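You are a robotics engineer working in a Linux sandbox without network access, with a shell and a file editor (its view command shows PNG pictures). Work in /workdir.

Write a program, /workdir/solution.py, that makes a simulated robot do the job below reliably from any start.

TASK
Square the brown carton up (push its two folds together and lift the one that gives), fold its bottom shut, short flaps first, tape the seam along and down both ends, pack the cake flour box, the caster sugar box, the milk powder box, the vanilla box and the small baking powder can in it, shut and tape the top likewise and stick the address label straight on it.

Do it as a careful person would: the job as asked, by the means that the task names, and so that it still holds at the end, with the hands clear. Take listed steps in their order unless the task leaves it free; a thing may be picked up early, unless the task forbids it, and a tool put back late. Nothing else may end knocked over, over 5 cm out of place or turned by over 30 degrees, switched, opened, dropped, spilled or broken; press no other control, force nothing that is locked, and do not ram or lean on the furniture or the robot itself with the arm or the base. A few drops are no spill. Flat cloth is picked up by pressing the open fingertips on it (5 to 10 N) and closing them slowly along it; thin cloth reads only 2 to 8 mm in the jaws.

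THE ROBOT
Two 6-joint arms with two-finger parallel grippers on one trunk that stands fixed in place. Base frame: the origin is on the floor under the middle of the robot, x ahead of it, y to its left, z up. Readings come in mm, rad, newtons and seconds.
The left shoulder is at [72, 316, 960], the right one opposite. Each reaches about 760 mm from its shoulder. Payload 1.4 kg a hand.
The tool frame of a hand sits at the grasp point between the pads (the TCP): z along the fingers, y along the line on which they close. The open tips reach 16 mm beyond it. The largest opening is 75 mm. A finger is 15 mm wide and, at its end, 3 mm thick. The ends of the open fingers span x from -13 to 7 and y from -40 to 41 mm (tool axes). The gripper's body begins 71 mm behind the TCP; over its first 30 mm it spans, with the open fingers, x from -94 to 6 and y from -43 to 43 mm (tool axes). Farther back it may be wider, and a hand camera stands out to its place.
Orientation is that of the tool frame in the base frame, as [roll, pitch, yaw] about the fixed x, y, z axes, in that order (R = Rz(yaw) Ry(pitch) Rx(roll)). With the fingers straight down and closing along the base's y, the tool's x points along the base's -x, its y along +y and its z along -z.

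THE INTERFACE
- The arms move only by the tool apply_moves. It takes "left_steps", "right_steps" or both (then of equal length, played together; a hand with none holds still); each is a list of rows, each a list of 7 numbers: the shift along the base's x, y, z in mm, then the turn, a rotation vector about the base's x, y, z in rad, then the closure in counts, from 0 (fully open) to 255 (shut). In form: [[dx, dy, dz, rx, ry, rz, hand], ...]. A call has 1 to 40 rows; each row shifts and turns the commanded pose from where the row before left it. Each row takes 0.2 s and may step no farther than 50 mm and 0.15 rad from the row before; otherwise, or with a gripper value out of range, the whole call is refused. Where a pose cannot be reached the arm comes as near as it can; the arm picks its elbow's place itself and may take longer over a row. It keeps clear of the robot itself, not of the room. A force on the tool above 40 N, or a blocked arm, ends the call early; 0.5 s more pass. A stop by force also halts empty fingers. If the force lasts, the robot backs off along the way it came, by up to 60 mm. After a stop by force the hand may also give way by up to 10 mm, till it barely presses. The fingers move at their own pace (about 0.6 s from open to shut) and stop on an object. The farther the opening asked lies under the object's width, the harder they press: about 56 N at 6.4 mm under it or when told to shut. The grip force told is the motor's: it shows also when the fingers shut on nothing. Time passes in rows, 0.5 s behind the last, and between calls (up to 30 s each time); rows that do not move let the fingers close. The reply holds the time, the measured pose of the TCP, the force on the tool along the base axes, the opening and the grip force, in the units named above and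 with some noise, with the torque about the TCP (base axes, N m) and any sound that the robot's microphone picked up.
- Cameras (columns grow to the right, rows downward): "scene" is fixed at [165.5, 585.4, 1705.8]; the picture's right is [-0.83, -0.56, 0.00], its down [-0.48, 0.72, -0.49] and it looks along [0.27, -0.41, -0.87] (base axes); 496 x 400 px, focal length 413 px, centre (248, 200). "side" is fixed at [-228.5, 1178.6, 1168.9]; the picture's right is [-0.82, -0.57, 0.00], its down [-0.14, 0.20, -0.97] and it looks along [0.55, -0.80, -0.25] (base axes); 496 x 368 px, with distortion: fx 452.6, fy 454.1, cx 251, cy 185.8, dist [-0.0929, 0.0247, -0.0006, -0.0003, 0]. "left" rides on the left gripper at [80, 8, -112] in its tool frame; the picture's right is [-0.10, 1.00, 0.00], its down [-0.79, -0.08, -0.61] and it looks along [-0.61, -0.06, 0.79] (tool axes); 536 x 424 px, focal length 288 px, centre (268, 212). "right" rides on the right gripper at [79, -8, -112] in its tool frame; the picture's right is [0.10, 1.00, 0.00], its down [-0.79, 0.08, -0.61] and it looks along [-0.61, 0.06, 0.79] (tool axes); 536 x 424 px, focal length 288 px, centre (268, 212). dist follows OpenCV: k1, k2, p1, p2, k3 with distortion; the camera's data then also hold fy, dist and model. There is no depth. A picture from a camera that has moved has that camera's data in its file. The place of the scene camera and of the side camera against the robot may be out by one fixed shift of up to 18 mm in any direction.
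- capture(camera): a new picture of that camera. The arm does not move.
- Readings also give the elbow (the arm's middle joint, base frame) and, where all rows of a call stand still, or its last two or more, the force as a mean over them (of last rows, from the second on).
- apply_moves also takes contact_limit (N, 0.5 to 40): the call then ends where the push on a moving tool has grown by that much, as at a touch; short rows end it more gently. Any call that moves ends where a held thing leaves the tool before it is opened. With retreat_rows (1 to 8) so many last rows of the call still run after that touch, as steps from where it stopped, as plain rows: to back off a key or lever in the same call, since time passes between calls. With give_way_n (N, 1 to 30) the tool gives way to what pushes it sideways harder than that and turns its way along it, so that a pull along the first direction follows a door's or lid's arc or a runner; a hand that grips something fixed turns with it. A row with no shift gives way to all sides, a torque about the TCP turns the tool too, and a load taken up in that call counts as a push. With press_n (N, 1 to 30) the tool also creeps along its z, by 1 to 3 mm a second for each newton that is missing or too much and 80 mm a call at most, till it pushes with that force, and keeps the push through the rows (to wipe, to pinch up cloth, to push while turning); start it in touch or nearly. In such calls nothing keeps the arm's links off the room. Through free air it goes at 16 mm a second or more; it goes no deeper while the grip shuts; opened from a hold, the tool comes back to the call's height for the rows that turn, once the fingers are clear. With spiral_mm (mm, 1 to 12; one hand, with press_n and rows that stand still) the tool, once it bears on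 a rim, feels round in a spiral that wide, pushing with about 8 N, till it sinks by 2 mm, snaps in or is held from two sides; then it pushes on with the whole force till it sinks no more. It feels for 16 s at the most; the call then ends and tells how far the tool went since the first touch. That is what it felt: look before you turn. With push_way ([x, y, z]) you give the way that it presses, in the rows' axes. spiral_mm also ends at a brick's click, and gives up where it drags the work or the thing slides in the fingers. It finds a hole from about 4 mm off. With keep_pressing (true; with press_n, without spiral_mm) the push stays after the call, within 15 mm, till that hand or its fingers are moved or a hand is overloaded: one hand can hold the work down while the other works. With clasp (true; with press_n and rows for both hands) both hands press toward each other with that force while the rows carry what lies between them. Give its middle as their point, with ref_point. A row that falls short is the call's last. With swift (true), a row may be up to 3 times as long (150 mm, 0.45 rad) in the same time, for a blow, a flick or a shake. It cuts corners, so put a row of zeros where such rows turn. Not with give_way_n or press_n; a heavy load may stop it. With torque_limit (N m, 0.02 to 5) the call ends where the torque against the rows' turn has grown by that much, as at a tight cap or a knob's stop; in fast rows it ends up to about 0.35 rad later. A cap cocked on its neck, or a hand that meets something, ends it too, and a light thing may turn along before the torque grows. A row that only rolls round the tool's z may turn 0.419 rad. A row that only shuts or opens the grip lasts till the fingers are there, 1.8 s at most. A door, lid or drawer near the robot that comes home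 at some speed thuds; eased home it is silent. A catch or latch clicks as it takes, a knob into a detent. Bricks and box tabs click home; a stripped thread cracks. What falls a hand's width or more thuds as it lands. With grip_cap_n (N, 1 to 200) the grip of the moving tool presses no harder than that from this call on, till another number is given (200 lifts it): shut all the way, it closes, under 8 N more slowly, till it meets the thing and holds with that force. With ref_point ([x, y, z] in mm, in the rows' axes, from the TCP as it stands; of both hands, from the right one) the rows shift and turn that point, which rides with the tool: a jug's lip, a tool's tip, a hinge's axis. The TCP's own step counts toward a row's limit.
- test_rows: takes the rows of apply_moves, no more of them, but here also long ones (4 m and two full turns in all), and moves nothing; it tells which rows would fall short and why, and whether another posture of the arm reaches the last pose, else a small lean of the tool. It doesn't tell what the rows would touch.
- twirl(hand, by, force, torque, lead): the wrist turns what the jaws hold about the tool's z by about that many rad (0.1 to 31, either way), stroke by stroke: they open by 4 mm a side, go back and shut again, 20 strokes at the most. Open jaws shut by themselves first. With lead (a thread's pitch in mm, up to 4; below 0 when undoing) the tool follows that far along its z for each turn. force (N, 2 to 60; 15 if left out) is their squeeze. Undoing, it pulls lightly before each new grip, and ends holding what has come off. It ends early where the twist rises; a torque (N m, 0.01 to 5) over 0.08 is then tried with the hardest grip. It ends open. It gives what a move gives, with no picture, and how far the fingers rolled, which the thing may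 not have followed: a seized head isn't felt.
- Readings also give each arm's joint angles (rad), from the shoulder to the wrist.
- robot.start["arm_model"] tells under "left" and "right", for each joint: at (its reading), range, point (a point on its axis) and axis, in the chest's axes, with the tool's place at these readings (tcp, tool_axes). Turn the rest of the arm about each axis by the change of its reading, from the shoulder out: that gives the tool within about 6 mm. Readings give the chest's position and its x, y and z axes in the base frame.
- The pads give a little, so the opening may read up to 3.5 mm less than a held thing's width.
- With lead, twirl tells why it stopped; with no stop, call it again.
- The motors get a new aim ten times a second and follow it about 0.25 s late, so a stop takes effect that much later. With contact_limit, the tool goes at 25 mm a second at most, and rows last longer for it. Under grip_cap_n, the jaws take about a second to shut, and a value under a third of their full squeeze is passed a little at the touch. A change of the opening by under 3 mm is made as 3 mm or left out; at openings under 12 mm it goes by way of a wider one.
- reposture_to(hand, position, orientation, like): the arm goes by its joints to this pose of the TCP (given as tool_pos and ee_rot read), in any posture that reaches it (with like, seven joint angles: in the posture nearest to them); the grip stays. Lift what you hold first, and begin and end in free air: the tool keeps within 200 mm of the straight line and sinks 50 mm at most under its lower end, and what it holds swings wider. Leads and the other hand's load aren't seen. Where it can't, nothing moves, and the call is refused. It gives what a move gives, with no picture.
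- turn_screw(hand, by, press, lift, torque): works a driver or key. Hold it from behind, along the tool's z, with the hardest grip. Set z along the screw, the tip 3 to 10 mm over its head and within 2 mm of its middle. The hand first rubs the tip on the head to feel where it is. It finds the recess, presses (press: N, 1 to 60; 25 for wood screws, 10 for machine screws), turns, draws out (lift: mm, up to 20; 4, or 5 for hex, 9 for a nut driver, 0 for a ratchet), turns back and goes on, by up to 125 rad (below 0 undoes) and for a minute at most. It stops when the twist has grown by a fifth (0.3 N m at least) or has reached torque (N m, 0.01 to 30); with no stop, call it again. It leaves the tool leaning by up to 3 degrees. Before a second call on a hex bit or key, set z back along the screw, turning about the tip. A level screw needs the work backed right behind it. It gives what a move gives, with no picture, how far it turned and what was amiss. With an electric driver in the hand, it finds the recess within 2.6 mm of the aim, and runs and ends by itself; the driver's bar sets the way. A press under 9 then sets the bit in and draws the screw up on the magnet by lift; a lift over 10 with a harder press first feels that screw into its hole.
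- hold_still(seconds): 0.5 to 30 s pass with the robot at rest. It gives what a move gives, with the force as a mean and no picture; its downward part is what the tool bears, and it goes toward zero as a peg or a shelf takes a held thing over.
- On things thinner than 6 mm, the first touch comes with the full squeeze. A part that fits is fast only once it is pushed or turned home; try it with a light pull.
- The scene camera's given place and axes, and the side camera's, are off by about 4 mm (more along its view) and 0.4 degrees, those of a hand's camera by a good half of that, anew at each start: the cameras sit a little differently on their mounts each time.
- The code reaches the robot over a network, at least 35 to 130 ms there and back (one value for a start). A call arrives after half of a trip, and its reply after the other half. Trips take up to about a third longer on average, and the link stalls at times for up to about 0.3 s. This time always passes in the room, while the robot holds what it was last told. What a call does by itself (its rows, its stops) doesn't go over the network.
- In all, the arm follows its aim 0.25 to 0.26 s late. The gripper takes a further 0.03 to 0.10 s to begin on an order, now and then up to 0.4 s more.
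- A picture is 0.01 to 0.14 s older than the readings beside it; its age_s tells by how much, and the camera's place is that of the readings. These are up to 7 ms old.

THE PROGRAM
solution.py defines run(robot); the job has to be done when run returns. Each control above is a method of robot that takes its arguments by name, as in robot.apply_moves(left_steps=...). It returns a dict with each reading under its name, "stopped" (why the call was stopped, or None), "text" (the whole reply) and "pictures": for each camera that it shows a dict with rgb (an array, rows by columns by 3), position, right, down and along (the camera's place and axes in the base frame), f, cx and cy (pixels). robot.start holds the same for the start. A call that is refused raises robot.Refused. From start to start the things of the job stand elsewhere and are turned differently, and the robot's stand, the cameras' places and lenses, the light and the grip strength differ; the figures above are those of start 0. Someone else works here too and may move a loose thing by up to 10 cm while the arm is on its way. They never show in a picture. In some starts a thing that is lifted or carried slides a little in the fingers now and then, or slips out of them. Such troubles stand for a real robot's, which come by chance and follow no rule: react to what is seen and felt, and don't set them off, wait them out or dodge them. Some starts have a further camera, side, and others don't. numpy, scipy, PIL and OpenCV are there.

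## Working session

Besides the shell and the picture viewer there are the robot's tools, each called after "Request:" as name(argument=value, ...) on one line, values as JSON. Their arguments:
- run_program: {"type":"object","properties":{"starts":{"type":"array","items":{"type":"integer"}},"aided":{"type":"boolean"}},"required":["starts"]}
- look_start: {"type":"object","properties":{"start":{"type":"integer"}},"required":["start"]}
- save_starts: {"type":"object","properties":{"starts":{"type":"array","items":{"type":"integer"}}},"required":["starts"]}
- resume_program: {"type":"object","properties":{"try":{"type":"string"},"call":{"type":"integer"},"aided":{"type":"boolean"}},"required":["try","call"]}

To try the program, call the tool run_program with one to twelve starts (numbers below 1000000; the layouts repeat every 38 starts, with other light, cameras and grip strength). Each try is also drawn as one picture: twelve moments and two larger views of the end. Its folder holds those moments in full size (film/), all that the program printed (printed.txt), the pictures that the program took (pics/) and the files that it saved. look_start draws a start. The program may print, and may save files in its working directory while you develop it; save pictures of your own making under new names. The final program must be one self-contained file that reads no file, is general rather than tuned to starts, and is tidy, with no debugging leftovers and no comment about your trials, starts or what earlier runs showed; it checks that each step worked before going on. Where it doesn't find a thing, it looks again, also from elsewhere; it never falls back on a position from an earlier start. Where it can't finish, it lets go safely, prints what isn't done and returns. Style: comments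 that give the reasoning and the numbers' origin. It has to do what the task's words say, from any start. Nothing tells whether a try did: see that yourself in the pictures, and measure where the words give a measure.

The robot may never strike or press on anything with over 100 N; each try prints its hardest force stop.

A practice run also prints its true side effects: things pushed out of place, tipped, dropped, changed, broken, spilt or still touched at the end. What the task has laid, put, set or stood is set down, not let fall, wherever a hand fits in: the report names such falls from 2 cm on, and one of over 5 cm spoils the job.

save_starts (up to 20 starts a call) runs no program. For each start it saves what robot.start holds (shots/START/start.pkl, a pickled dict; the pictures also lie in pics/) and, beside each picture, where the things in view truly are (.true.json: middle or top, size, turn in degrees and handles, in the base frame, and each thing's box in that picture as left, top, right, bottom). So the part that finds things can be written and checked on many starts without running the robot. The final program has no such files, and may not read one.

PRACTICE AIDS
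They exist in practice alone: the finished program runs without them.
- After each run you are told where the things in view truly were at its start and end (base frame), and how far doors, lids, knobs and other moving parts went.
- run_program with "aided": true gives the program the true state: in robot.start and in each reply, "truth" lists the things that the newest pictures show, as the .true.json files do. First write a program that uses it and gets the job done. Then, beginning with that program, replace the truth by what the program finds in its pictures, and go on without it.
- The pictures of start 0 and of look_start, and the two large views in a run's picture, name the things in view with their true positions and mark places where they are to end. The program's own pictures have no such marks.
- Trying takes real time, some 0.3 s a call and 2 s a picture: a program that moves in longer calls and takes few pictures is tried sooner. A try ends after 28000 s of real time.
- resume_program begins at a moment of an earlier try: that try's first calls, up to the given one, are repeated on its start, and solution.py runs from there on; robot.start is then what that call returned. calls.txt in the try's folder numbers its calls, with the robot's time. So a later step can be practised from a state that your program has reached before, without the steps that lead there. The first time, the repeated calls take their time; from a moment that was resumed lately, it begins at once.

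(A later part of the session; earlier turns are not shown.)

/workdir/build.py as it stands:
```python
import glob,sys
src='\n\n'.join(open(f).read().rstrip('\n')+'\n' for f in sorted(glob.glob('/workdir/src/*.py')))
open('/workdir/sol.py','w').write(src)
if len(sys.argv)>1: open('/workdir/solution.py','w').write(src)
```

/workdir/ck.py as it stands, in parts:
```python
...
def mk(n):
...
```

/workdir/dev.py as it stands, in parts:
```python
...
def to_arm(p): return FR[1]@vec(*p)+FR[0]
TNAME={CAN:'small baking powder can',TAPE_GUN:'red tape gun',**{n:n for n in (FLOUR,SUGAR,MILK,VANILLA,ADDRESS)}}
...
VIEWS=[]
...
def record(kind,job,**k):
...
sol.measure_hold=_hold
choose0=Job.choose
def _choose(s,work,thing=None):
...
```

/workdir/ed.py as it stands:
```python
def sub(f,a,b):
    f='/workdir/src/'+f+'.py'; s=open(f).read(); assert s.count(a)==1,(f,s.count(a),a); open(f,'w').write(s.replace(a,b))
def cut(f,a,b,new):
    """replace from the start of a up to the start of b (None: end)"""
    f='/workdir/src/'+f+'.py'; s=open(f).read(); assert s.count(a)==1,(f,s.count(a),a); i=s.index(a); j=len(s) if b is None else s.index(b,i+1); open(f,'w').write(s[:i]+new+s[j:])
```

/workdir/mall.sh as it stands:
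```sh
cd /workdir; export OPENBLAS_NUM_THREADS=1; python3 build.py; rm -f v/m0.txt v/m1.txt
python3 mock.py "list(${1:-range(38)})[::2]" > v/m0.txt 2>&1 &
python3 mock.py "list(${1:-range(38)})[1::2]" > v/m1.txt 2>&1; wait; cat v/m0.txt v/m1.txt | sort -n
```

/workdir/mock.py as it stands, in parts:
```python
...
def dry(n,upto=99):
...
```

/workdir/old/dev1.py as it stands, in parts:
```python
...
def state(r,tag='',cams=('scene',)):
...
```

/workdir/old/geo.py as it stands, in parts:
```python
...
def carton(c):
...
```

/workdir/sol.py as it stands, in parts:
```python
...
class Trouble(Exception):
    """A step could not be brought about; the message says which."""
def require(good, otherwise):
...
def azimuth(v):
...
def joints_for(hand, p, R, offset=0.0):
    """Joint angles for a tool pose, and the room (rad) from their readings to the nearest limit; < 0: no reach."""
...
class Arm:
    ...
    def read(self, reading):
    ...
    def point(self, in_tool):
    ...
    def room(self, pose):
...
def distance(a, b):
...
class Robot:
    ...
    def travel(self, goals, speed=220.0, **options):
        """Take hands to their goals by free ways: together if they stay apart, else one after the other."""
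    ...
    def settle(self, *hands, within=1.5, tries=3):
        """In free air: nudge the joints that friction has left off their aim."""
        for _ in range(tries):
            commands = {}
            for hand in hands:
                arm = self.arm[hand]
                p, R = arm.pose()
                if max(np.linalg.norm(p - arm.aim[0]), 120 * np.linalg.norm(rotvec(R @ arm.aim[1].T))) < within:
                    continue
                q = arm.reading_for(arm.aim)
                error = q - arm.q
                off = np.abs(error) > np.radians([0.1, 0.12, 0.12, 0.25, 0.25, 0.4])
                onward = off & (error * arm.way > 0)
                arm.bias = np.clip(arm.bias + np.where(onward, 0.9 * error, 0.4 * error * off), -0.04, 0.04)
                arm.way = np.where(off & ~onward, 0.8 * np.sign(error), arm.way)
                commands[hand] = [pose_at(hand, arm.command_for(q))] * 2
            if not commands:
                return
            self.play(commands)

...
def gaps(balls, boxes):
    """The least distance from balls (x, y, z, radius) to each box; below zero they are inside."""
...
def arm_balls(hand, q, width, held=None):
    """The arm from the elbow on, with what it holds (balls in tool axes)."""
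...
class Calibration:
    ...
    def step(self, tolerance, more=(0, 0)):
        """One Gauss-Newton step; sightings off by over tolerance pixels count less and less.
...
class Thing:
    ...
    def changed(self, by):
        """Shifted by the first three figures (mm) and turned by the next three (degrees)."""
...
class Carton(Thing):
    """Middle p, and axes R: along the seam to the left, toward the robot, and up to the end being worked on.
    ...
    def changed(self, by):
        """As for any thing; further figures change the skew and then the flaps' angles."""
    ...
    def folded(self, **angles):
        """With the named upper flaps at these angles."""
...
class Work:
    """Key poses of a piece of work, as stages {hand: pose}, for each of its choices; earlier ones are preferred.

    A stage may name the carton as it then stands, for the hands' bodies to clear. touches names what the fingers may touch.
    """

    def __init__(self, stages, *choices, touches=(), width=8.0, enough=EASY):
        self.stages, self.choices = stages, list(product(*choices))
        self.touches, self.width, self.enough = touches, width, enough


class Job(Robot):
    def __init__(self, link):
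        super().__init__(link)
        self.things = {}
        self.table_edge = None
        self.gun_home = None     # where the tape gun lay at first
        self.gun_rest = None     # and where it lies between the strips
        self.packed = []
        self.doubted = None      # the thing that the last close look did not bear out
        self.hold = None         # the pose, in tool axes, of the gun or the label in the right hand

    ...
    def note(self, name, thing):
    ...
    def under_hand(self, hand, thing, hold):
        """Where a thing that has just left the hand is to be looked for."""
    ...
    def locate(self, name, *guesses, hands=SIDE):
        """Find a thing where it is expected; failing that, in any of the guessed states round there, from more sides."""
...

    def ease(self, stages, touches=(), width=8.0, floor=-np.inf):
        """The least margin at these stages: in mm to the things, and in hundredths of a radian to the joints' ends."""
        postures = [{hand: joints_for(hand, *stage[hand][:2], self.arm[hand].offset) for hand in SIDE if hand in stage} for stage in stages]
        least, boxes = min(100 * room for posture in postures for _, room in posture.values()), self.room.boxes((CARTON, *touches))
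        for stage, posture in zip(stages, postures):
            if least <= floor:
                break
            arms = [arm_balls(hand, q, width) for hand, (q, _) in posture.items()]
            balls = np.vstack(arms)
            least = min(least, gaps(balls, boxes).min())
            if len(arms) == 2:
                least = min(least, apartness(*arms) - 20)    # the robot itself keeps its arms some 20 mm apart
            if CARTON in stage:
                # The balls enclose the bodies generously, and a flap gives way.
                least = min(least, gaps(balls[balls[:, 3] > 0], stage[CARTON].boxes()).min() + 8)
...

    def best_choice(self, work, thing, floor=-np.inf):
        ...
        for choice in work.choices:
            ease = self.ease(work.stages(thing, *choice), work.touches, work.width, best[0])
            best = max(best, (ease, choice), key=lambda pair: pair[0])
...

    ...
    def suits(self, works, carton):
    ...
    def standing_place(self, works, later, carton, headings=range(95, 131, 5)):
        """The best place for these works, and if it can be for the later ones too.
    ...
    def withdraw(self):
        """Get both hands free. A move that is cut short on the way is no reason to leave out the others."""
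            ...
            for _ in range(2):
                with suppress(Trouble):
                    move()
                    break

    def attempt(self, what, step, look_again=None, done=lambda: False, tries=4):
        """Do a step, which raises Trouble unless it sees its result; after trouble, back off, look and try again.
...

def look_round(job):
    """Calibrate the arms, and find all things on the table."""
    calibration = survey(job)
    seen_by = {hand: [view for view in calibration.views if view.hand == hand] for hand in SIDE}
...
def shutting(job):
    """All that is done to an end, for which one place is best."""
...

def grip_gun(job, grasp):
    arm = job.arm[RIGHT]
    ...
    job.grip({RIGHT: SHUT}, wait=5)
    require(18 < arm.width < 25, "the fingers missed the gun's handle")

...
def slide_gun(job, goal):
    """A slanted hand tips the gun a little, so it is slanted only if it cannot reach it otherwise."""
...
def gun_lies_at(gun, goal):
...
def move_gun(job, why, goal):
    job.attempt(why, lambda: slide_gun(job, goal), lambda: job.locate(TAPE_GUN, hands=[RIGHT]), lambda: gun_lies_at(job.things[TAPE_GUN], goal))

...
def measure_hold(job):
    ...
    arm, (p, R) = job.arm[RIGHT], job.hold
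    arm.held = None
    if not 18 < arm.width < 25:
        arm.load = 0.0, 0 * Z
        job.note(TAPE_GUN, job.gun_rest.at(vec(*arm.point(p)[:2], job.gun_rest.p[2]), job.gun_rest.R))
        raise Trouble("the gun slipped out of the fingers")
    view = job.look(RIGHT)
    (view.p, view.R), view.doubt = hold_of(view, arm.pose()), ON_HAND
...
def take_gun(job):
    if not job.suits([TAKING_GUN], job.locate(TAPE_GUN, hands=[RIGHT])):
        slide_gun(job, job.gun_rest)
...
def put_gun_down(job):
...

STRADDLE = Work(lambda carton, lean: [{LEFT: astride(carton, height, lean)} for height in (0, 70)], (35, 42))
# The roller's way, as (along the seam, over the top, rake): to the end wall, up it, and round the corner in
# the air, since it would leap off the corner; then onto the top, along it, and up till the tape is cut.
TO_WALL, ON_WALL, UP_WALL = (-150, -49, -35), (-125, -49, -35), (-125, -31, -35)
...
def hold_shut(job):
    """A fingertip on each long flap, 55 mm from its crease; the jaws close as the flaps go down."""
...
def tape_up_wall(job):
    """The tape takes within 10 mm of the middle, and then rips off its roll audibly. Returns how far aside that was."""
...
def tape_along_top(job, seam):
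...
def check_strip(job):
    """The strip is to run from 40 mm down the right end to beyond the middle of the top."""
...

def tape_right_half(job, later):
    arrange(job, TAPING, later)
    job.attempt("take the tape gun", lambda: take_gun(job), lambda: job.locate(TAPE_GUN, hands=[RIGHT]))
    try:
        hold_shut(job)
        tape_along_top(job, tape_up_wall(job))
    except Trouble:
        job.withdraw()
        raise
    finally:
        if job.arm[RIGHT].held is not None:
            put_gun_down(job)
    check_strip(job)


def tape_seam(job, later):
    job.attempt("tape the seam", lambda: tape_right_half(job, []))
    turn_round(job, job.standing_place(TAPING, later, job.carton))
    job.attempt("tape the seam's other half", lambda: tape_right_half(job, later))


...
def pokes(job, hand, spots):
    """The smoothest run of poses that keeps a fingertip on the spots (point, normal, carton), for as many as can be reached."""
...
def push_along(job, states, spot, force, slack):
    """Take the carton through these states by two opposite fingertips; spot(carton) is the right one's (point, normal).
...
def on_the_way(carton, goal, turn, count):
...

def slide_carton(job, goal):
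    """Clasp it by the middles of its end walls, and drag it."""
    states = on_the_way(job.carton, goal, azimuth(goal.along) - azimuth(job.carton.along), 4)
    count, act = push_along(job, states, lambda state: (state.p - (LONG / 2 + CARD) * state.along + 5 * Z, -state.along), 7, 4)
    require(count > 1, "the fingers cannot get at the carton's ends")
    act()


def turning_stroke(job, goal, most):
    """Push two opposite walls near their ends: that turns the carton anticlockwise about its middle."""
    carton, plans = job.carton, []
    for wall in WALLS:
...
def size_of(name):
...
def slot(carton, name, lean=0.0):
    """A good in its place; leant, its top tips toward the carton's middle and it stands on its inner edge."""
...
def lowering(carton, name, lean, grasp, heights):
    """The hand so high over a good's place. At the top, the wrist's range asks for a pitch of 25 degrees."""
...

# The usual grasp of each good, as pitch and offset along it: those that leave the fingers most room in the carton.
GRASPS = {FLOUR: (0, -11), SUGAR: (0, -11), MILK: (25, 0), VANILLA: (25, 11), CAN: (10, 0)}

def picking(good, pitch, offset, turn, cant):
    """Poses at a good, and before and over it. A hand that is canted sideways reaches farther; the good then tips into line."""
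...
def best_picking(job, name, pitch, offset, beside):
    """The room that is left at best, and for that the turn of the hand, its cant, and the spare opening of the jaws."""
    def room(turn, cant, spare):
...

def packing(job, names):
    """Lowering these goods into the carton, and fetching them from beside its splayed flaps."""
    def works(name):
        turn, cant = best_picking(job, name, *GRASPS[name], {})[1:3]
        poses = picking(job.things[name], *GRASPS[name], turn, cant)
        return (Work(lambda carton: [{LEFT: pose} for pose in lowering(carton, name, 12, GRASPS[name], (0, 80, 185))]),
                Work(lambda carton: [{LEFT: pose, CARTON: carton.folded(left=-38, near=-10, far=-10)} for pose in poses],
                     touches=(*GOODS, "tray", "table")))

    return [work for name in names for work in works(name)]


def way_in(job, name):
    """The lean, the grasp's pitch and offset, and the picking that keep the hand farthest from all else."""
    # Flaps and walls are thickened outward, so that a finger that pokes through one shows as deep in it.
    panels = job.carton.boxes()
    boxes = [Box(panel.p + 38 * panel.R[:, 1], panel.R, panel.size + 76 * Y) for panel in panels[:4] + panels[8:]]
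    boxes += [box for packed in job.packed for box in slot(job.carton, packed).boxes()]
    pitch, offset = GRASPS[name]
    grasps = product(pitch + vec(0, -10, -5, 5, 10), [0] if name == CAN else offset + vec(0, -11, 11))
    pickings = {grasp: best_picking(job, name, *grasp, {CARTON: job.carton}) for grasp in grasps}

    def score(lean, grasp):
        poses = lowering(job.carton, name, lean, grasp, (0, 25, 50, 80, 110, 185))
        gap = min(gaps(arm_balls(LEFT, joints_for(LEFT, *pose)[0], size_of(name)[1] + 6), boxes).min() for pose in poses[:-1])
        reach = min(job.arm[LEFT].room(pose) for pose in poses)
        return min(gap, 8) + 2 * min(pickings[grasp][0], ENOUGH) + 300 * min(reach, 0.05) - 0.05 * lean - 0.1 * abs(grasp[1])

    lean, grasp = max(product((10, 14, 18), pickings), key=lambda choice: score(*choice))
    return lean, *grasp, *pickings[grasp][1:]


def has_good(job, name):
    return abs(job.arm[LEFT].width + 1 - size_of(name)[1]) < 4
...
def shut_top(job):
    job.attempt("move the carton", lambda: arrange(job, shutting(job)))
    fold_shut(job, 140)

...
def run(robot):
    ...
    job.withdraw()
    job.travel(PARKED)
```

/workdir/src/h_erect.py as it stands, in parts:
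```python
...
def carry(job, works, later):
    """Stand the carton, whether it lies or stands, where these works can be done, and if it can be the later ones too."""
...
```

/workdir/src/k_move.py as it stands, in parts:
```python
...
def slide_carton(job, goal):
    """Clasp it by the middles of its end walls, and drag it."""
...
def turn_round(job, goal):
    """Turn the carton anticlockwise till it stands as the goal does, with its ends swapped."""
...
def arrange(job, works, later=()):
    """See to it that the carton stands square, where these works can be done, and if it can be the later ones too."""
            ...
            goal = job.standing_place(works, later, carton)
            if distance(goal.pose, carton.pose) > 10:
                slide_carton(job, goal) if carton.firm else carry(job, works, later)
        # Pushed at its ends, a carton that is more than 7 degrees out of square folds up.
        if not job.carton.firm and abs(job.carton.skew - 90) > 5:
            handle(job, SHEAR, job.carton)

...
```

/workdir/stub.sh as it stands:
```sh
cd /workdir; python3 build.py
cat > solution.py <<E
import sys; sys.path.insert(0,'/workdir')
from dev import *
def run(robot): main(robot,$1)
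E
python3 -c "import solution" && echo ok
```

```bash
cd /workdir && export OPENBLAS_NUM_THREADS=1 && python3 - <<'E'
from ck import *
j=mk(0); c=Carton(vec(410,60,794),np.column_stack([rot(Z,110)@X,rot(Z,200)@X,Z])).folded(left=-36,right=-36,near=-10,far=-10); j.note(CARTON,c)
panels=c.boxes(); base=[Box(p.p+38*p.R[:,1],p.R,p.size+76*Y) for p in panels[:4]+panels[8:]]
packed=[]
for name in SLOTS:
    boxes=base+[b for k in packed for b in slot(c,k).boxes()]
    print(name); offs=[-33,-27,-22,-16,-11,0,6,11,16,22] if name!=CAN else [0]
    print('     ',offs)
    for pitch in (-10,0,5,10,15,20,25,30,35):
        row=[]
        for off in offs:
            g=[min(gaps(arm_balls(LEFT,joints_for(LEFT,*p)[0],size_of(name)[1]+6),boxes).min() for p in lowering(c,name,lean,(pitch,off),(0,25,50,80,110))) for lean in (6,10,14)]
            row.append('%3.0f/%3.0f/%3.0f'%tuple(g))
        print('%3d'%pitch,' | '.join(row))
    packed.append(name)
E
```

```text
cake flour box
      [-33, -27, -22, -16, -11, 0, 6, 11, 16, 22]
-10  -8/ -2/  5 |  -8/ -2/  5 |  -8/ -2/  5 |  -8/ -2/  5 |  -8/ -2/  5 |  -8/ -2/  5 |  -8/ -2/  5 |  -8/ -2/  5 |  -8/ -2/  5 |  -8/ -2/  5
  0  -4/  3/ 10 |  -4/  3/ 10 |  -4/  3/ 10 |  -4/  3/ 10 |  -4/  3/ 10 |  -4/  3/  4 |  -4/  0/ -1 |  -4/ -4/ -5 |  -8/ -8/ -9 | -12/-12/-13
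  5  -5/  3/ 10 |  -5/  3/ 10 |  -5/  3/  9 |  -5/  3/  5 |  -5/  1/  0 |  -8/ -8/ -8 | -13/-13/-13 | -17/-17/-17 | -20/-20/-21 | -17/-17/-17
 10  -5/  3/  6 |  -5/  1/  1 |  -5/ -3/ -3 |  -8/ -8/ -8 | -12/-12/-12 | -21/-21/-21 | -25/-25/-26 | -24/-24/-25 | -21/-21/-22 | -18/-18/-18
 15  -7/ -7/ -7 | -11/-11/-12 | -15/-15/-16 | -20/-20/-21 | -24/-24/-25 | -33/-33/-33 | -29/-29/-30 | -26/-26/-27 | -23/-23/-24 | -20/-20/-20
 20 -19/-19/-19 | -24/-24/-24 | -28/-28/-28 | -33/-33/-33 | -37/-37/-37 | -36/-36/-37 | -33/-33/-33 | -30/-30/-30 | -27/-27/-27 | -23/-23/-24
 25 -31/-31/-31 | -36/-36/-36 | -40/-40/-40 | -45/-45/-45 | -47/-47/-47 | -41/-40/-41 | -37/-37/-37 | -34/-34/-34 | -31/-31/-31 | -28/-27/-28
 30 -43/-42/-43 | -48/-47/-47 | -52/-51/-51 | -55/-55/-55 | -52/-52/-52 | -46/-46/-46 | -43/-42/-42 | -40/-39/-39 | -37/-36/-37 | -33/-33/-33
 35 -46/-48/-49 | -50/-51/-52 | -53/-54/-55 | -55/-56/-56 | -51/-52/-52 | -42/-43/-44 | -37/-38/-39 | -34/-34/-35 | -31/-31/-31 | -28/-27/-27
caster sugar box
      [-33, -27, -22, -16, -11, 0, 6, 11, 16, 22]
-10  -6/ -1/ -1 |  -7/ -1/ -1 |  -7/ -1/ -1 |  -7/ -1/ -1 |  -7/ -1/ -2 |  -7/ -1/ -2 |  -7/ -2/ -4 |  -7/ -2/ -4 |  -7/ -2/ -4 |  -7/ -2/ -4
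  0  -3/  2/ -1 |  -3/  2/ -1 |  -3/  2/ -1 |  -3/  2/ -1 |  -3/  2/ -1 |  -3/  2/ -1 |  -3/ -1/ -2 |  -5/ -5/ -6 |  -9/-10/-10 | -14/-14/-15
  5  -4/  1/ -1 |  -4/  1/ -1 |  -4/  1/ -1 |  -4/  1/ -1 |  -4/ -1/ -2 |  -9/ -9/-10 | -14/-14/-15 | -18/-18/-19 | -22/-22/-23 | -22/-22/-23
 10  -4/  1/ -2 |  -4/ -0/ -2 |  -4/ -4/ -5 |  -9/ -9/-10 | -13/-13/-14 | -22/-22/-23 | -27/-27/-28 | -30/-30/-30 | -27/-27/-27 | -23/-23/-24
 15  -8/ -8/ -9 | -13/-13/-13 | -17/-17/-17 | -22/-22/-22 | -26/-26/-26 | -35/-35/-35 | -35/-35/-35 | -32/-32/-32 | -29/-29/-30 | -25/-25/-26
 20 -20/-20/-21 | -25/-25/-26 | -29/-29/-30 | -34/-34/-35 | -38/-38/-39 | -42/-42/-42 | -38/-38/-39 | -35/-35/-36 | -32/-32/-33 | -29/-29/-29
 25 -33/-32/-33 | -37/-37/-38 | -41/-41/-42 | -46/-46/-46 | -50/-50/-51 | -46/-46/-46 | -42/-42/-43 | -40/-39/-40 | -37/-37/-37 | -33/-33/-33
 30 -44/-44/-44 | -49/-49/-49 | -53/-53/-53 | -57/-56/-56 | -58/-58/-58 | -51/-51/-51 | -47/-46/-46 | -43/-43/-42 | -39/-39/-39 | -34/-35/-35
 35 -41/-42/-43 | -45/-46/-47 | -50/-49/-50 | -51/-52/-53 | -49/-50/-51 | -42/-41/-42 | -42/-42/-41 | -39/-39/-38 | -36/-36/-36 | -33/-33/-33
milk powder box
      [-33, -27, -22, -16, -11, 0, 6, 11, 16, 22]
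-10 -44/-39/-33 | -43/-38/-34 | -42/-37/-35 | -40/-35/-36 | -39/-34/-37 | -35/-32/-40 | -33/-35/-38 | -33/-36/-37 | -33/-34/-34 | -28/-28/-28
  0 -47/-49/-47 | -48/-47/-46 | -44/-44/-43 | -39/-40/-39 | -35/-36/-36 | -26/-27/-29 | -23/-23/-24 | -18/-18/-20 | -14/-17/-20 | -14/-17/-20
  5 -43/-44/-45 | -38/-39/-40 | -34/-35/-36 | -32/-31/-31 | -29/-28/-31 | -22/-23/-23 | -19/-19/-18 | -16/-15/-14 | -13/-12/-11 | -10/ -9/-11
 10 -33/-34/-35 | -35/-36/-36 | -37/-37/-36 | -33/-32/-33 | -29/-28/-29 | -20/-21/-20 | -15/-17/-16 | -11/-13/-12 |  -7/ -9/ -9 |  -5/ -4/ -6
 15 -30/-32/-35 | -32/-34/-35 | -28/-30/-32 | -23/-25/-27 | -19/-21/-23 | -10/-12/-14 |  -6/ -7/ -9 |  -6/ -3/ -5 |  -6/  0/ -1 |  -6/  0/  3
 20 -27/-28/-30 | -22/-24/-25 | -18/-20/-21 | -13/-15/-16 |  -9/-11/-12 |  -7/ -2/ -4 |  -7/ -0/ -1 |  -7/ -0/  4 |  -7/ -0/  6 |  -7/ -0/  2
 25 -18/-20/-22 | -13/-15/-17 |  -9/-11/-13 |  -7/ -6/ -8 |  -7/ -3/ -4 |  -7/ -1/  5 |  -7/ -1/  3 |  -7/ -1/ -1 |  -7/ -5/ -6 | -10/-10/-10
 30 -13/-13/-13 |  -8/ -9/ -9 |  -7/ -5/ -5 |  -7/ -2/ -2 |  -7/ -1/  3 |  -7/ -1/  1 |  -7/ -5/ -5 | -10/-10/-10 | -15/-15/-15 | -21/-21/-21
 35  -8/ -8/ -8 |  -8/ -2/ -4 |  -8/ -2/ -1 |  -8/ -2/  4 |  -8/ -2/  4 |  -8/ -4/ -4 | -10/-10/-10 | -15/-15/-15 | -20/-20/-20 | -26/-26/-26
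vanilla box
      [-33, -27, -22, -16, -11, 0, 6, 11, 16, 22]
-10 -41/-46/-51 | -39/-44/-50 | -38/-44/-49 | -37/-42/-48 | -36/-41/-47 | -34/-39/-45 | -34/-38/-40 | -35/-36/-36 | -36/-34/-34 | -35/-38/-39
  0 -48/-43/-45 | -49/-46/-45 | -49/-49/-49 | -47/-47/-47 | -44/-43/-43 | -36/-36/-36 | -31/-32/-32 | -27/-29/-30 | -24/-25/-26 | -18/-20/-22
  5 -41/-43/-45 | -45/-47/-49 | -44/-46/-47 | -39/-41/-42 | -35/-37/-38 | -27/-30/-32 | -24/-28/-29 | -24/-25/-26 | -21/-22/-22 | -17/-18/-18
 10 -40/-42/-44 | -38/-40/-41 | -34/-36/-37 | -36/-36/-36 | -37/-36/-35 | -29/-30/-28 | -25/-25/-25 | -21/-21/-22 | -17/-17/-18 | -13/-13/-13
 15 -35/-34/-36 | -32/-31/-37 | -31/-34/-36 | -33/-35/-35 | -29/-31/-32 | -20/-22/-24 | -15/-17/-19 | -11/-13/-15 |  -7/ -9/-11 |  -2/ -4/ -6
 20 -36/-36/-34 | -31/-32/-32 | -28/-29/-31 | -24/-24/-26 | -19/-20/-22 | -11/-12/-13 |  -6/ -7/ -9 |  -2/ -3/ -5 |   1/  0/ -2 |   1/  4/  4
 25 -28/-30/-31 | -23/-25/-27 | -19/-21/-23 | -14/-16/-18 | -10/-12/-14 |  -3/ -3/ -5 |   0/  2/ -0 |   0/  6/  3 |   0/  3/  3 |  -2/ -2/ -3
 30 -21/-21/-23 | -17/-18/-18 | -13/-14/-14 |  -9/ -9/ -9 |  -5/ -5/ -7 |   0/  3/  3 |   0/  6/  6 |   0/  1/  1 |  -4/ -4/ -4 | -10/-10/-10
 35 -15/-17/-18 | -13/-13/-13 |  -8/ -8/ -8 |  -2/ -3/ -5 |  -0/  0/ -2 |  -0/  5/  7 |  -0/  1/  1 |  -4/ -4/ -4 |  -9/ -9/ -9 | -15/-15/-15
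baking powder can
      [0]
-10  -3/  4/ 10
  0   3/  8/ 12
  5   3/  8/ 12
 10   2/  8/ 12
 15   2/  8/ 11
 20  -1/ -1/ -2
 25 -13/-13/-14
 30 -25/-25/-25
 35 -36/-35/-36
```

```bash
cd /workdir && export OPENBLAS_NUM_THREADS=1 && python3 - <<'E'
from ed import *
cut('l_pack','# The usual grasp of each good','def picking(','''# The grasps, as pitch and offset, with which the hand's camera clears the left flap and its fingers the right one.
GRASPS = {FLOUR: ((0, -11), (5, -22), (10, -30)), SUGAR: ((0, -11), (5, -20), (10, -28)),
          MILK: ((25, 0), (20, 14), (15, 22), (30, -8)), VANILLA: ((25, 11), (30, 4), (20, 22)), CAN: ((10, 0), (0, 0), (15, 0))}


''')
cut('l_pack','def packing(job, names)','def has_good','''def packing(job, names):
    """Lowering these goods into the carton, and fetching them from beside its splayed flaps."""
    def works(name):
        turn, cant = best_picking(job, name, *GRASPS[name][0], {})[1:3]
        poses = picking(job.things[name], *GRASPS[name][0], turn, cant)
        return (Work(lambda carton, grasp: [{LEFT: pose} for pose in lowering(carton, name, 12, grasp, (0, 80, 185))], GRASPS[name]),
                Work(lambda carton: [{LEFT: pose, CARTON: carton.folded(left=-38, near=-10, far=-10)} for pose in poses],
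                     touches=(*GOODS, "tray", "table"), slack=np.inf))

    return [work for name in names for work in works(name)]


def way_in(job, name):
    """The lean, the grasp's pitch and offset, and the picking that keep the hand farthest from all else."""
    # Flaps and walls are thickened outward, so that a finger that pokes through one shows as deep in it.
    panels = job.carton.boxes()
    boxes = [Box(panel.p + 38 * panel.R[:, 1], panel.R, panel.size + 76 * Y) for panel in panels[:4] + panels[8:]]
    boxes += [box for packed in job.packed for box in slot(job.carton, packed).boxes()]
    pickings = {grasp: best_picking(job, name, *grasp, {CARTON: job.carton}) for grasp in GRASPS[name]}

    def score(lean, grasp):
        poses = lowering(job.carton, name, lean, grasp, (0, 25, 50, 80, 110, 185))
        gap = min(gaps(arm_balls(LEFT, joints_for(LEFT, *pose)[0], size_of(name)[1] + 6), boxes).min() for pose in poses[:-1])
        reach = min(job.arm[LEFT].room(pose) for pose in poses)
        return min(gap, 8) + 2 * min(pickings[grasp][0], ENOUGH) + 300 * min(reach, 0.05) - 0.05 * lean - 0.1 * abs(grasp[1])

    lean, grasp = max(product((8, 11, 14), pickings), key=lambda choice: score(*choice))
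    return lean, *grasp, *pickings[grasp][1:]


''')
sub('g_job','''touches=(), width=8.0, enough=EASY):
        self.stages, self.choices = stages, list(product(*choices))
        self.touches, self.width, self.enough = touches, width, enough''','''touches=(), width=8.0, enough=EASY, slack=0.0):
        self.stages, self.choices = stages, list(product(*choices))
        self.touches, self.width, self.enough, self.slack = touches, width, enough, slack''')
sub('g_job','''touches names what the fingers may touch.
''','''touches names what the fingers may touch.
    slack is added to the joints' margin where that is not the point.
''')
sub('g_job','width=8.0, floor=-np.inf):','width=8.0, floor=-np.inf, slack=0.0):')
sub('g_job','''        least, boxes = min(100 * room for posture in postures for _, room in posture.values()), self.room.boxes((CARTON, *touches))
''','''        least = slack + min(100 * room for posture in postures for _, room in posture.values())
        boxes = self.room.boxes((CARTON, *touches))
''')
sub('g_job','work.width, best[0])','work.width, best[0], work.slack)')
E
UPTO=8 bash mall.sh "range(0,38,3)"
```

```text
0 e352 from 491,21,80 506,108,80 466,20,110 466,80,120 | low | near | 36s
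3 e286 from 451,-23,93 446,114,93 430,40,120 430,40,120 | low | near | 50s
6 e240 from 401,-36,92 391,49,106 406,0,110 394,0,110 | low | near | 51s
9 e280 from 460,58,65 497,138,65 430,60,120 430,60,125 | low | near | 41s
12 e240 from 455,-48,92 452,5,92 442,-20,110 370,-80,125 | low | near | 51s
15 e233 from 397,73,88 400,162,88 394,80,120 394,80,110 | low open_folds=4 | near | 44s
18 e176 from 330,-26,84 384,75,84 406,40,115 406,40,115 | low | near | 57s
21 e341 from 507,-16,90 507,73,90 466,20,110 466,100,120 | low | near | 43s
24 e228 from 406,1,78 440,51,78 406,20,115 370,-40,105 | low | near | 59s
27 e242 from 428,141,63 478,191,77 418,80,120 418,80,120 | low | near | 51s
30 e280 from 443,-105,70 474,-22,70 454,-20,115 418,0,120 | low | near | 51s
33 e237 from 393,139,76 408,168,90 394,80,120 394,80,110 | low | near | 52s
36 e293 from 426,20,92 423,109,92 430,60,120 418,80,105 | low | near | 36s
```

```bash
cd /workdir && export OPENBLAS_NUM_THREADS=1 && python3 - <<'E'
from ed import *
cut('g_job','        for _ in range(tries):\n            try:\n                return step()','\n\ndef look_round','''        for count in range(tries + 1):
            try:
                if count:
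                    self.withdraw()
                    (look_again or (lambda: self.locate(CARTON)))()
                    if done():
                        return None
                if count < tries:
                    return step()
            except Trouble as trouble:
                print(f"While trying to {what}: {trouble}.")
        raise Trouble(f"could not {what}")
''')
sub('j_tape','''    require(18 < arm.width < 25, "the fingers missed the gun's handle")''','''    require(has_gun(arm), "the fingers missed the gun's handle")''')
sub('j_tape','''def grip_gun(job, grasp):''','''def has_gun(arm):
    """Its handle reads 22 mm."""
    return 18 < arm.width < 25


def grip_gun(job, grasp):''')
sub('j_tape','''    job.attempt(why, lambda: slide_gun(job, goal), lambda: job.locate(TAPE_GUN, hands=[RIGHT]), lambda: gun_lies_at(job.things[TAPE_GUN], goal))''',
'''    job.attempt(why, lambda: slide_gun(job, goal), lambda: find_gun(job), lambda: gun_lies_at(job.things[TAPE_GUN], goal))''')
sub('j_tape','''    arm.held = None
    if not 18 < arm.width < 25:
        arm.load = 0.0, 0 * Z
        job.note(TAPE_GUN, job.gun_rest.at(vec(*arm.point(p)[:2], job.gun_rest.p[2]), job.gun_rest.R))
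        raise Trouble("the gun slipped out of the fingers")
''','''    require(has_gun(arm), "the gun slipped out of the fingers")
    arm.held = None
''')
sub('j_tape','''    if not job.suits([TAKING_GUN], job.locate(TAPE_GUN, hands=[RIGHT])):''','''    if not job.suits([TAKING_GUN], find_gun(job)):''')
sub('j_tape','''

STRADDLE = Work(''','''

def find_gun(job):
    """A gun that has slipped out lies under the hand, turned any way."""
    arm = job.arm[RIGHT]
    if arm.held is not None:
        arm.held, arm.load = None, (0.0, 0 * Z)
        job.note(TAPE_GUN, job.under_hand(RIGHT, job.gun_rest, job.hold))
    return job.locate(TAPE_GUN, *(job.things[TAPE_GUN].changed(vec(0, 0, 0, 0, 0, turn)) for turn in (0, 90, 180, 270)), hands=[RIGHT])


STRADDLE = Work(''')
cut('j_tape','def tape_right_half',None,'''def tape_right_half(job, later):
    arrange(job, TAPING, later)
    take_gun(job)
    hold_shut(job)
    tape_along_top(job, tape_up_wall(job))
    put_gun_down(job)
    check_strip(job)


def tape_seam(job, later):
    def look_again():
        arm = job.arm[RIGHT]
        if arm.held is not None:
            (put_gun_down if has_gun(arm) else find_gun)(job)
        job.locate(CARTON)

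    job.attempt("tape the seam", lambda: tape_right_half(job, []), look_again, tries=5)
    turn_round(job, job.standing_place(TAPING, later, job.carton))
    job.attempt("tape the seam's other half", lambda: tape_right_half(job, later), look_again, tries=5)
''')
sub('z_run','''    job.travel(PARKED)''','''    with suppress(Trouble):
        job.travel(PARKED)''')
sub('g_job','''        self.hold = None         # the pose, in tool axes, of the gun or the label in the right hand''','''        self.hold = None         # the gun's pose in the right hand's tool axes''')
sub('k_move','''                slide_carton(job, goal) if carton.firm else carry(job, works, later)''','''                if carton.firm:
                    slide_carton(job, goal)
                else:
                    carry(job, works, later)''')
sub('k_move','''            if distance(goal.pose, carton.pose) > 10:
                if carton.firm:
                    slide_carton(job, goal)
                else:
                    carry(job, works, later)''','''            if distance(goal.pose, carton.pose) < 10:
                break
            if carton.firm:
                slide_carton(job, goal)
            else:
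                carry(job, works, later)''')
E
sed -n '/^def arrange/,/^def clasp_stages/p' src/k_move.py; cat src/h_erect.py
```

```text
def arrange(job, works, later=()):
    """See to it that the carton stands square, where these works can be done, and if it can be the later ones too."""
    for _ in range(2):
        carton = job.carton
        if not job.suits(works, carton):
            goal = job.standing_place(works, later, carton)
            if distance(goal.pose, carton.pose) < 10:
                break
            if carton.firm:
                slide_carton(job, goal)
            else:
                carry(job, works, later)
        # Pushed at its ends, a carton that is more than 7 degrees out of square folds up.
        if not job.carton.firm and abs(job.carton.skew - 90) > 5:
            handle(job, SHEAR, job.carton)


def clasp_stages(carton, tilts, heights, gap):
# ----------------------------------------------------------------------------------------------
# From the flat carton to one that stands square with its bottom up.
# ----------------------------------------------------------------------------------------------
# A fold opens only if it is pushed at its hinge, between the two layers. With the hands leant in by
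# 35 degrees, the upper corner of the fingertips is there when the lower one is on the table: at the
# left fold with shut jaws, at the right one, which hovers 5 mm, with the jaws 7 mm open.
FOLD_JAWS = {LEFT: 0, RIGHT: 7}
FOLD_TIP = {hand: TOE - s * (3 + FOLD_JAWS[hand] / 2) * Y for hand, s in SIDE.items()}
CREEP = 10    # seconds in which a crease that is held gives all that it will; it then keeps 0.6 of its angle


def fold_push(carton, hand, p, tilt):
    return with_point(p, rot(carton.away, -SIDE[hand] * 35) @ pointing(tilt, azimuth(carton.away)), FOLD_TIP[hand])


def lying(carton, skew):
    """The carton risen to this skew, with its near wall still where it lies on the table."""
    risen = carton.but(skew=skew)
    return risen.at(risen.p + carton.wall(NEAR)[0] - risen.wall(NEAR)[0], risen.R)


def fold(carton, hand, offset):
    """A point on the left or right fold, so far from its middle away from the robot."""
    return carton.wall(NEAR if hand == LEFT else FAR)[0] + SIDE[hand] * LONG / 2 * carton.along + offset * carton.away


def roof_press(carton, skew, tilt, height):
    """The left fingertip on the wall that is uppermost, 70 mm from the right fold."""
    p = fold(lying(carton, skew), RIGHT, 0) + 70 * carton.along + (CARD + height) * Z
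    return with_point(p, leaning(LEFT, carton.along, 18, tilt), TOE + 3 * Y)


def straining(hand, pose, force):
    """The pose that is commanded for the hand to push its fold with this force: the robot keeps that, too, off its body."""
    q = joints_for(hand, *pose)[0]
    return pose_at(hand, q + torques(hand, q, force, FOLD_TIP[hand]) / STIFFNESS)


def opening(carton, offset, *tilts):
    """Over the folds, at them, pushing them, and with the right one raised."""
    stages = [{hand: fold_push(carton, hand, fold(lying(carton, skew), hand, offset) + SIDE[hand] * gap * carton.along + height * Z, tilt)
               for hand, tilt in zip(SIDE, tilts)} for skew, gap, height in ((carton.skew, 6, 0), (carton.skew, 35, 48), (45, 0, 0), (100, 0, 0))]
    return stages + [{hand: straining(hand, pose, -SIDE[hand] * 12 * carton.along) for hand, pose in stages[0].items()}]


SQUARE = Work(opening, (-25, -10, -38), (33, 21, 44), (33, 21, 44), touches=("table",))
OVERFOLD = Work(lambda carton, tilt: [{LEFT: roof_press(carton, skew, tilt, height)} for skew, height in ((95, 40), (138, 0))], (12, 22, 32))


def open_folds(job):
    """Push the folds together, and lead the right one up along its arc."""
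    carton, (offset, *tilts) = job.carton, job.choose(SQUARE)
    along, flat = carton.along, carton.skew < 8

    def pose(hand, p):
        return fold_push(carton, hand, p, tilts[hand == RIGHT])

    def tip(hand):
        return job.arm[hand].point(FOLD_TIP[hand])

    def span():
        return np.linalg.norm(tip(LEFT) - tip(RIGHT))

    def go(left, *rights, force=0.0, speed=60):
        for hand, arm in job.arm.items():
            arm.push, arm.touch = -SIDE[hand] * force * unit(left - rights[-1]), FOLD_TIP[hand]
        job.lead_both(*({LEFT: pose(LEFT, left), RIGHT: pose(RIGHT, p)} for p in rights), speed=speed, wait=1)

    left, right = fold(carton, LEFT, offset) + 5 * along, fold(carton, RIGHT, offset) - 7 * along - 1.3 * Z
    # The fingertips' corners are blunt: in touch with both folds they read 6 mm less than the folds lie apart.
    chord = np.linalg.norm(fold(carton, LEFT, 0) - fold(carton, RIGHT, 0)) - 6
    for hand, arm in job.arm.items():
        arm.grip = jaws(FOLD_JAWS[hand])
    job.approach({LEFT: pose(LEFT, left + 60 * Z), RIGHT: pose(RIGHT, right + 60 * Z)})
    go(left + 18 * Z, right + 18 * Z)
    job.settle(*SIDE, tries=2)
    # Touching the table tells its height better than pictures do. The left hand stays on it as a stop.
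    go(left - 4 * Z, right - 4 * Z * flat, speed=40)
    # The right one creeps up to its fold in short steps, for its rubber would jam on the table in a long one.
    floor, rise = tip(RIGHT)[2], 0.0
    for _ in range(9):
        here, missing = tip(RIGHT), span() - chord
        if missing < 2.5:
            break
        job.lead(RIGHT, pose(RIGHT, vec(*here[:2], floor + rise) + min(missing + 4, 9) * along), speed=30, wait=1)
        rise = min(3.0, rise + 1.5 * ((tip(RIGHT) - here) @ along < 2) - max(0, tip(RIGHT)[2] - floor - 1.5))
    left, right = tip(LEFT), vec(*tip(RIGHT)[:2], floor)
    for force, sink in ((4, 3), (9, 2)) if flat else ():
        go(left - 3 * Z, right - sink * Z, force=force)
        require(abs(span() - chord) < 8, "the fingers are not on the folds")
    left, right, closed = tip(LEFT), tip(RIGHT), span()
    hinge = right - WIDE * (Z * sind(carton.skew) - along * cosd(carton.skew))
    skew = carton.skew
    # The creases resist with 0.45 N m. Nearly flat, that takes 20 N, for want of leverage; then less and less.
    for goal, force in ((4, 15), (9, 20), (16, 17), (24, 12), (45, 6), (70, 3), (100, 3)):
        if goal > skew:
            angles = np.linspace(skew, goal, 2 + int((goal - skew) / 12))[1:]
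            go(left - 2 * Z, *(hinge + WIDE * (Z * sind(angle) - along * cosd(angle)) for angle in angles), force=force)
            skew = goal
            if flat and goal <= 24:
                require(span() > closed - 20, "a finger slipped off its fold")
                require(goal < 24 or span() < closed - 4, "the fold did not give")
    carton = lying(carton, 100)
    job.note(CARTON, carton.at(carton.p + along * ((tip(RIGHT) - fold(carton, RIGHT, 0)) @ along), carton.R))


def square_up(job):
    """Open the carton, and bend it on to its stop at 135 degrees, from where it springs back to square."""
    for _ in range(3):
        if job.carton.skew < 8 and not job.suits(OPENING_UP, job.carton):
            drag_flat(job, OPENING_UP)
    (tilt,) = job.choose(OVERFOLD)
    open_folds(job)
    carton, left, right = job.carton, job.arm[LEFT], job.arm[RIGHT]
    left.push = 0 * Z
    job.shift(LEFT, 35 * carton.along + 48 * Z)
    job.travel({LEFT: roof_press(carton, 100, tilt, 30)}, wait=1)
    job.settle(LEFT, tries=1)
    left.touch = TOE
    job.lead(LEFT, roof_press(carton, 100, tilt, 0), (*roof_press(carton, 100, tilt, -4), -2.5 * Z), speed=50, wait=1)
    right.push = 0 * Z
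    job.lead(RIGHT, shifted(right.aim, -25 * carton.along), shifted(right.aim, 40 * Z - 70 * carton.along))
    job.lead(LEFT, *(roof_press(carton, skew, tilt, -5.5) for skew in np.linspace(105, 138, 6)), speed=60, wait=1)
    job.pause(CREEP + 2)
    job.lead(LEFT, *((*roof_press(carton, skew, tilt, height), 0 * Z) for skew, height in
                     ((130, -4), (122, -3), (115, -3), (108, -2), (101, -1), (95, 0), (95, 40))), speed=70)
    require(is_square(find_lying(job, 92)), "the carton sprang back out of square")


def is_square(carton):
    return abs(carton.skew - 90) < 9


def find_lying(job, skew):
    return job.locate(CARTON, *(lying(job.carton, guess) for guess in (skew, 2, 20, 40, 60, 78, 92, 108)))


# Carrying the carton by a long flap, as (pitch, share of the way, gap to the table). An edge that dragged
# along the seam would shear the carton, so that part of the way, and the turn, come last.
LANDING = (1, 26), (1, 3), (1, -1)
RAISING = [(0, 0, 0), (11, 0, 0), (22, 0, 0), (38, 0, 3), (55, 0.35, 14), (72, 0.75, 24), *((90, *stage) for stage in LANDING)]
HOISTING = [(0, 0, 0), (0, 0, 10), (0, 0, 26), *((0, *stage) for stage in LANDING)]
SAG = 4    # degrees by which the carton's weight bends the flap that it hangs from


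def pinching(states, wall, lean, aside, bends):
    """Stages that lead the carton through (state, flap's bend) pairs, with the way onto its flap before and off it after."""
    def stage(k, off=False):
        # Off the flap, the fingertips clear its edge by 10 to 20 mm. Leant more, the hand needs less reach upward.
        (state, bent), above = states[k], off and states[k][0].stands
        return {LEFT: flap_pinch(state, wall, state.flaps[UP, wall] + bent, 52 if above else lean, aside + 25 * above,
                                 59 + 45 * off + 11 * above, bends[k]), CARTON: state}

    return [stage(0, True), *map(stage, range(len(states))), stage(-1, True)]


def carrying(carton, goal, wall, lean, aside, bend=0.0):
    """Stages that stand the carton at the goal. If it lies, it is taken by its roof's flap.

    The hand cannot lie level so near the robot: it begins steeper by bend degrees, and the flap bends that much.
    """
    turn, way = azimuth(goal.along) - azimuth(carton.along), goal.p - carton.p
    across, plan, states = way @ carton.away * carton.away, HOISTING if carton.stands else RAISING, []
    for pitch, share, gap in plan:
        R = rot(Z, share ** 3 * turn) @ rot(carton.along, pitch) @ carton.R
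        states.append((carton.at(carton.p + share * across + share ** 3 * (way - across), R).resting(gap), -SAG * (gap > 0)))
    return pinching(states, wall, lean, aside, [max(bend - pitch, 0) for pitch, _, _ in plan])


def shearing(carton, wall, lean, aside):
    """Stages that square the standing carton: bent in, the flap presses the opposite edge down while its own wall is moved."""
    square = carton.but(skew=92.0)
    square = square.at(square.p + carton.wall(OPPOSITE[wall])[0] - square.wall(OPPOSITE[wall])[0], square.R)
    return pinching([(carton, 0), (carton, 10), (square, 10), (square, 0)], wall, lean, aside, [0] * 4)


STANDING_PINCHES = list(product((NEAR, FAR), (34, 20), (-20, 20)))
LYING_PINCHES = [(FAR, lean, aside, bend) for bend in (22, 32, 40) for aside in (-20, -55, 20) for lean in (34, 22, 44)]
PICK_UP = Work(lambda carton, pinch: pinching([(lying(carton, 90), 0)], *pinch[:3], pinch[3:])[:2], LYING_PINCHES)
OPENING_UP = [SQUARE, OVERFOLD, PICK_UP]
SHEAR = Work(lambda carton, pinch: shearing(carton, *pinch), STANDING_PINCHES)


def handle(job, work, state):
    """Pinch a long flap, take the carton through the stages of this work, and let go."""
    stages, arm, lies = work.stages(state, *job.choose(work, state)), job.arm[LEFT], not job.carton.stands
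    before, first, *way, landing, last, after = (stage[LEFT] for stage in stages)
    arm.grip, arm.touch = jaws(44), 0 * Z
    job.approach({LEFT: before})
    job.lead(LEFT, first, speed=70, wait=1)
    arm.grip = SHUT
    if lies:
        job.lead(LEFT, *(shifted(first, height * Z) for height in (0, 4, 10, 16)), way.pop(0), way.pop(0), speed=80, wait=1)
    else:
        job.grip({LEFT: SHUT}, wait=5)
    require(1 < arm.width < 6, "the fingers missed the flap")
    job.note(CARTON, stages[-1][CARTON].resting())
    job.lead(LEFT, *way, speed=100, wait=2)
    job.lead(LEFT, landing, last, speed=30, wait=2)
    job.catch_up([LEFT], Z)
    job.grip({LEFT: jaws(40)}, wait=3)
    job.lead(LEFT, after, wait=1)
    job.locate(CARTON)


def carry(job, works, later):
    """Stand the carton, whether it lies or stands, where these works can be done, and if it can be the later ones too."""
    carton = job.carton
    pinches = [pinch for pinch in (STANDING_PINCHES if carton.stands else LYING_PINCHES)
               if job.ease(carrying(carton, carton, *pinch)[:2]) > 0]
    require(pinches, "the fingers cannot get at a long flap")
    way = Work(lambda goal, pinch: carrying(carton, goal, *pinch), pinches)
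    upright = Carton(carton.p, np.column_stack([carton.along, -carton.away, Z])).resting()
    handle(job, way, job.standing_place([*works, way], later, upright))


def flat_press(carton, hand, tilt, out, offset, height):
    """A fingertip on the flat carton, so far out along the seam and offset away from the robot."""
    p = carton.p * [1, 1, 0] + SIDE[hand] * out * carton.along + offset * carton.away + (TABLE + 8 + height) * Z
    return touching(p, Z, leaning(hand, carton.along, min(out / 4.4, 25), tilt))


def dragging(goal):
    return Work(lambda carton, out, offset, tilt: [{hand: flat_press(state, hand, tilt, out, offset, height) for hand in SIDE}
                                                   for state in (carton, goal) for height in (0, 40)],
                (140, 110, 88), (-15, 25), (20, 32, 44), touches=("table",))


def drag_flat(job, works):
    """Drag the flat carton by two fingertips to where these works can be done."""
    carton = job.carton
    rim = np.array([(x, y, 0, 0.0) for x, y in product(np.linspace(-185, 185, 13), np.linspace(-125, 125, 9)) if abs(x) > 180 or abs(y) > 120])

    def gap(state):
        axes = np.column_stack([state.along, -state.away, Z])
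        return job.room.clearance(carried(rim, vec(*state.p[:2], TABLE + 4), axes), but=(CARTON, "table"))

    places, heading = [], azimuth(carton.along)
    for dx, dy, turn in product(range(-75, 76, 15), range(-60, 61, 12), range(-28, 29, 7)):
        state = carton.put(carton.p[0] + dx, carton.p[1] + dy, heading + turn)
        if gap(state) > 4 and gap(carton.put(*(state.p + carton.p)[:2] / 2, heading + turn / 2)) > min(4, gap(carton)) - 2:
            places.append((state, (np.hypot(dx, dy) + 2 * abs(turn)) / 1500 + np.exp((job.table_edge + 100 - state.p[0]) / 8)))
    goal = job.best_place(works, places)
    require(goal, "there is no place on the table where the carton can be opened")
    if distance(goal.pose, carton.pose) < 1:
        return
    out, offset, tilt = job.choose(dragging(goal))

    def stage(state, height, force):
        # The card slides on the table at 0.3 of the load; the rubber tips hold on it at more.
        drag = 0.3 * force * (state is goal) * (goal.p - carton.p) / (np.linalg.norm(goal.p - carton.p) + 10)
        return {hand: (*flat_press(state, hand, tilt, out, offset, height), drag - force * Z) for hand in SIDE}

    for arm in job.arm.values():
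        arm.grip, arm.touch = SHUT, TIP
    job.approach({hand: flat_press(carton, hand, tilt, out, offset, 40) for hand in SIDE})
    job.lead_both(stage(carton, 0, 0), stage(carton, -3, 3), speed=40, wait=1)
    job.lead_both(stage(goal, -3, 3), speed=40, wait=2)
    job.catch_up(SIDE, X + Y)
    job.relax()
    job.lead_both({hand: shifted(arm.aim, 40 * Z) for hand, arm in job.arm.items()}, speed=80)
    job.note(CARTON, goal)
    find_lying(job, carton.skew)
```

```bash
cd /workdir && export OPENBLAS_NUM_THREADS=1 && python3 - <<'E'
from ed import *
sub('k_move','''            if distance(goal.pose, carton.pose) < 10:
                break
            if carton.firm:
                slide_carton(job, goal)
            else:
                carry(job, works, later)''','''            elsewhere = distance(goal.pose, carton.pose) > 10
            if elsewhere and carton.firm:
                slide_carton(job, goal)
            elif elsewhere:
                carry(job, works, later)''')
s=open('dev.py').read()
s=s.replace("choose0=Job.choose","""inside0=sol.lies_inside
def _inside(job,name):
    VIEWS.clear(); MER.clear(); r=inside0(job,name); t=job.link.last.get(TNAME[name]); c=job.carton
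    print('   inside',job.link.n,name.split()[-2],r,'m%.2f/%dv'%(max(MER),len(VIEWS)),t and ((to_arm(t['centre'])-slot(c,name).p)@np.column_stack([c.along,c.away,Z]),t.get('tilt')))
    record('ins',job,name=name,packed=list(job.packed)); return r
sol.lies_inside=_inside
choose0=Job.choose""")
open('dev.py','w').write(s)
E
python3 build.py; python3 mock.py "[3]"; bash stub.sh "override=True"
```

```text
3 e286 from 451,-23,93 446,114,93 430,40,120 430,40,120 FAIL shut_top: the fingers cannot get at the carton's ends @['arrange', '_slide', 'slide_carton', '<genexpr>'] | low | near SLIDE@<lambda>=46 | 51s
ok
```

```bash
cd /workdir && export OPENBLAS_NUM_THREADS=1 && python3 - <<'E'
from ck import *
for n in (3,0,12,18):
    j=dry(n,8); c=j.carton
    for ang in (-24,-36,-45):
        c=j.carton.folded(left=ang,right=ang,near=-10,far=-10)
        o=[]
        for dz in (5,-15,-30):
          for da in (0,-30):
            r={}
            for h,s in SIDE.items():
                r[h[0]]=len(pokes(j,h,[(c.p+s*(LONG/2+CARD)*c.along+dz*Z+da*c.away,s*c.along,c)]))
            o.append((dz,da,''.join(k for k in r if r[k])))
        print(n,ang,o)
E
```

```text
3 e286 from 451,-23,93 446,114,93 430,40,120 430,40,120 | low | near | 47s
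3 -24 [(5, 0, 'lr'), (5, -30, 'lr'), (-15, 0, 'lr'), (-15, -30, 'lr'), (-30, 0, 'lr'), (-30, -30, 'lr')]
3 -36 [(5, 0, 'lr'), (5, -30, 'l'), (-15, 0, 'l'), (-15, -30, 'lr'), (-30, 0, 'lr'), (-30, -30, 'lr')]
3 -45 [(5, 0, 'l'), (5, -30, 'l'), (-15, 0, 'l'), (-15, -30, 'l'), (-30, 0, 'lr'), (-30, -30, 'lr')]
0 e352 from 491,21,80 506,108,80 466,20,110 466,80,120 | low | near | 34s
0 -24 [(5, 0, 'lr'), (5, -30, 'lr'), (-15, 0, 'lr'), (-15, -30, 'lr'), (-30, 0, 'lr'), (-30, -30, 'lr')]
0 -36 [(5, 0, 'lr'), (5, -30, 'lr'), (-15, 0, 'lr'), (-15, -30, 'lr'), (-30, 0, 'lr'), (-30, -30, 'lr')]
0 -45 [(5, 0, 'l'), (5, -30, 'l'), (-15, 0, 'lr'), (-15, -30, 'lr'), (-30, 0, 'lr'), (-30, -30, 'lr')]
12 e240 from 455,-48,92 452,5,92 442,-20,110 370,-80,125 | low | near | 50s
12 -24 [(5, 0, 'lr'), (5, -30, 'lr'), (-15, 0, 'lr'), (-15, -30, 'r'), (-30, 0, 'lr'), (-30, -30, 'r')]
12 -36 [(5, 0, 'r'), (5, -30, 'r'), (-15, 0, 'lr'), (-15, -30, 'r'), (-30, 0, 'lr'), (-30, -30, 'r')]
12 -45 [(5, 0, ''), (5, -30, 'r'), (-15, 0, ''), (-15, -30, ''), (-30, 0, 'r'), (-30, -30, 'r')]
18 e176 from 330,-26,84 384,75,84 406,40,115 406,40,115 | low | near | 55s
18 -24 [(5, 0, 'lr'), (5, -30, 'lr'), (-15, 0, 'lr'), (-15, -30, 'lr'), (-30, 0, 'lr'), (-30, -30, 'lr')]
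18 -36 [(5, 0, 'lr'), (5, -30, 'lr'), (-15, 0, 'lr'), (-15, -30, 'r'), (-30, 0, 'lr'), (-30, -30, 'r')]
18 -45 [(5, 0, 'lr'), (5, -30, 'lr'), (-15, 0, 'lr'), (-15, -30, 'r'), (-30, 0, 'lr'), (-30, -30, 'r')]
```

```bash
cd /workdir && export OPENBLAS_NUM_THREADS=1 && python3 - <<'E'
from ed import *
cut('k_move','def slide_carton','def turning_stroke','''def slide_carton(job, goal):
    """Clasp it by the middles of its end walls, or lower down where the flaps overhang them, and drag it."""
    states = on_the_way(job.carton, goal, azimuth(goal.along) - azimuth(job.carton.along), 4)
    plans = [push_along(job, states, lambda state: (state.p - (LONG / 2 + CARD) * state.along + height * Z, -state.along), 7, 4)
             for height in (5, -15, -30)]
    count, act = max(plans, key=lambda plan: plan[0])
    require(count > 1, "the fingers cannot get at the carton's ends")
    act()


''')
sub('z_run','''    job.attempt("move the carton", lambda: arrange(job, shutting(job)))
''','')
E
bash mall.sh "[3,12]"; bash stub.sh "override=True"
```

```text
3 e286 from 451,-23,93 446,114,93 430,40,120 430,40,120 454,0,110 454,0,80 | low | near SLIDE@crease=46 | 73s
12 e240 from 455,-48,92 452,5,92 442,-20,110 370,-80,125 454,-60,105 454,-60,75 | low | near SLIDE@crease=86 | 78s
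ok
```

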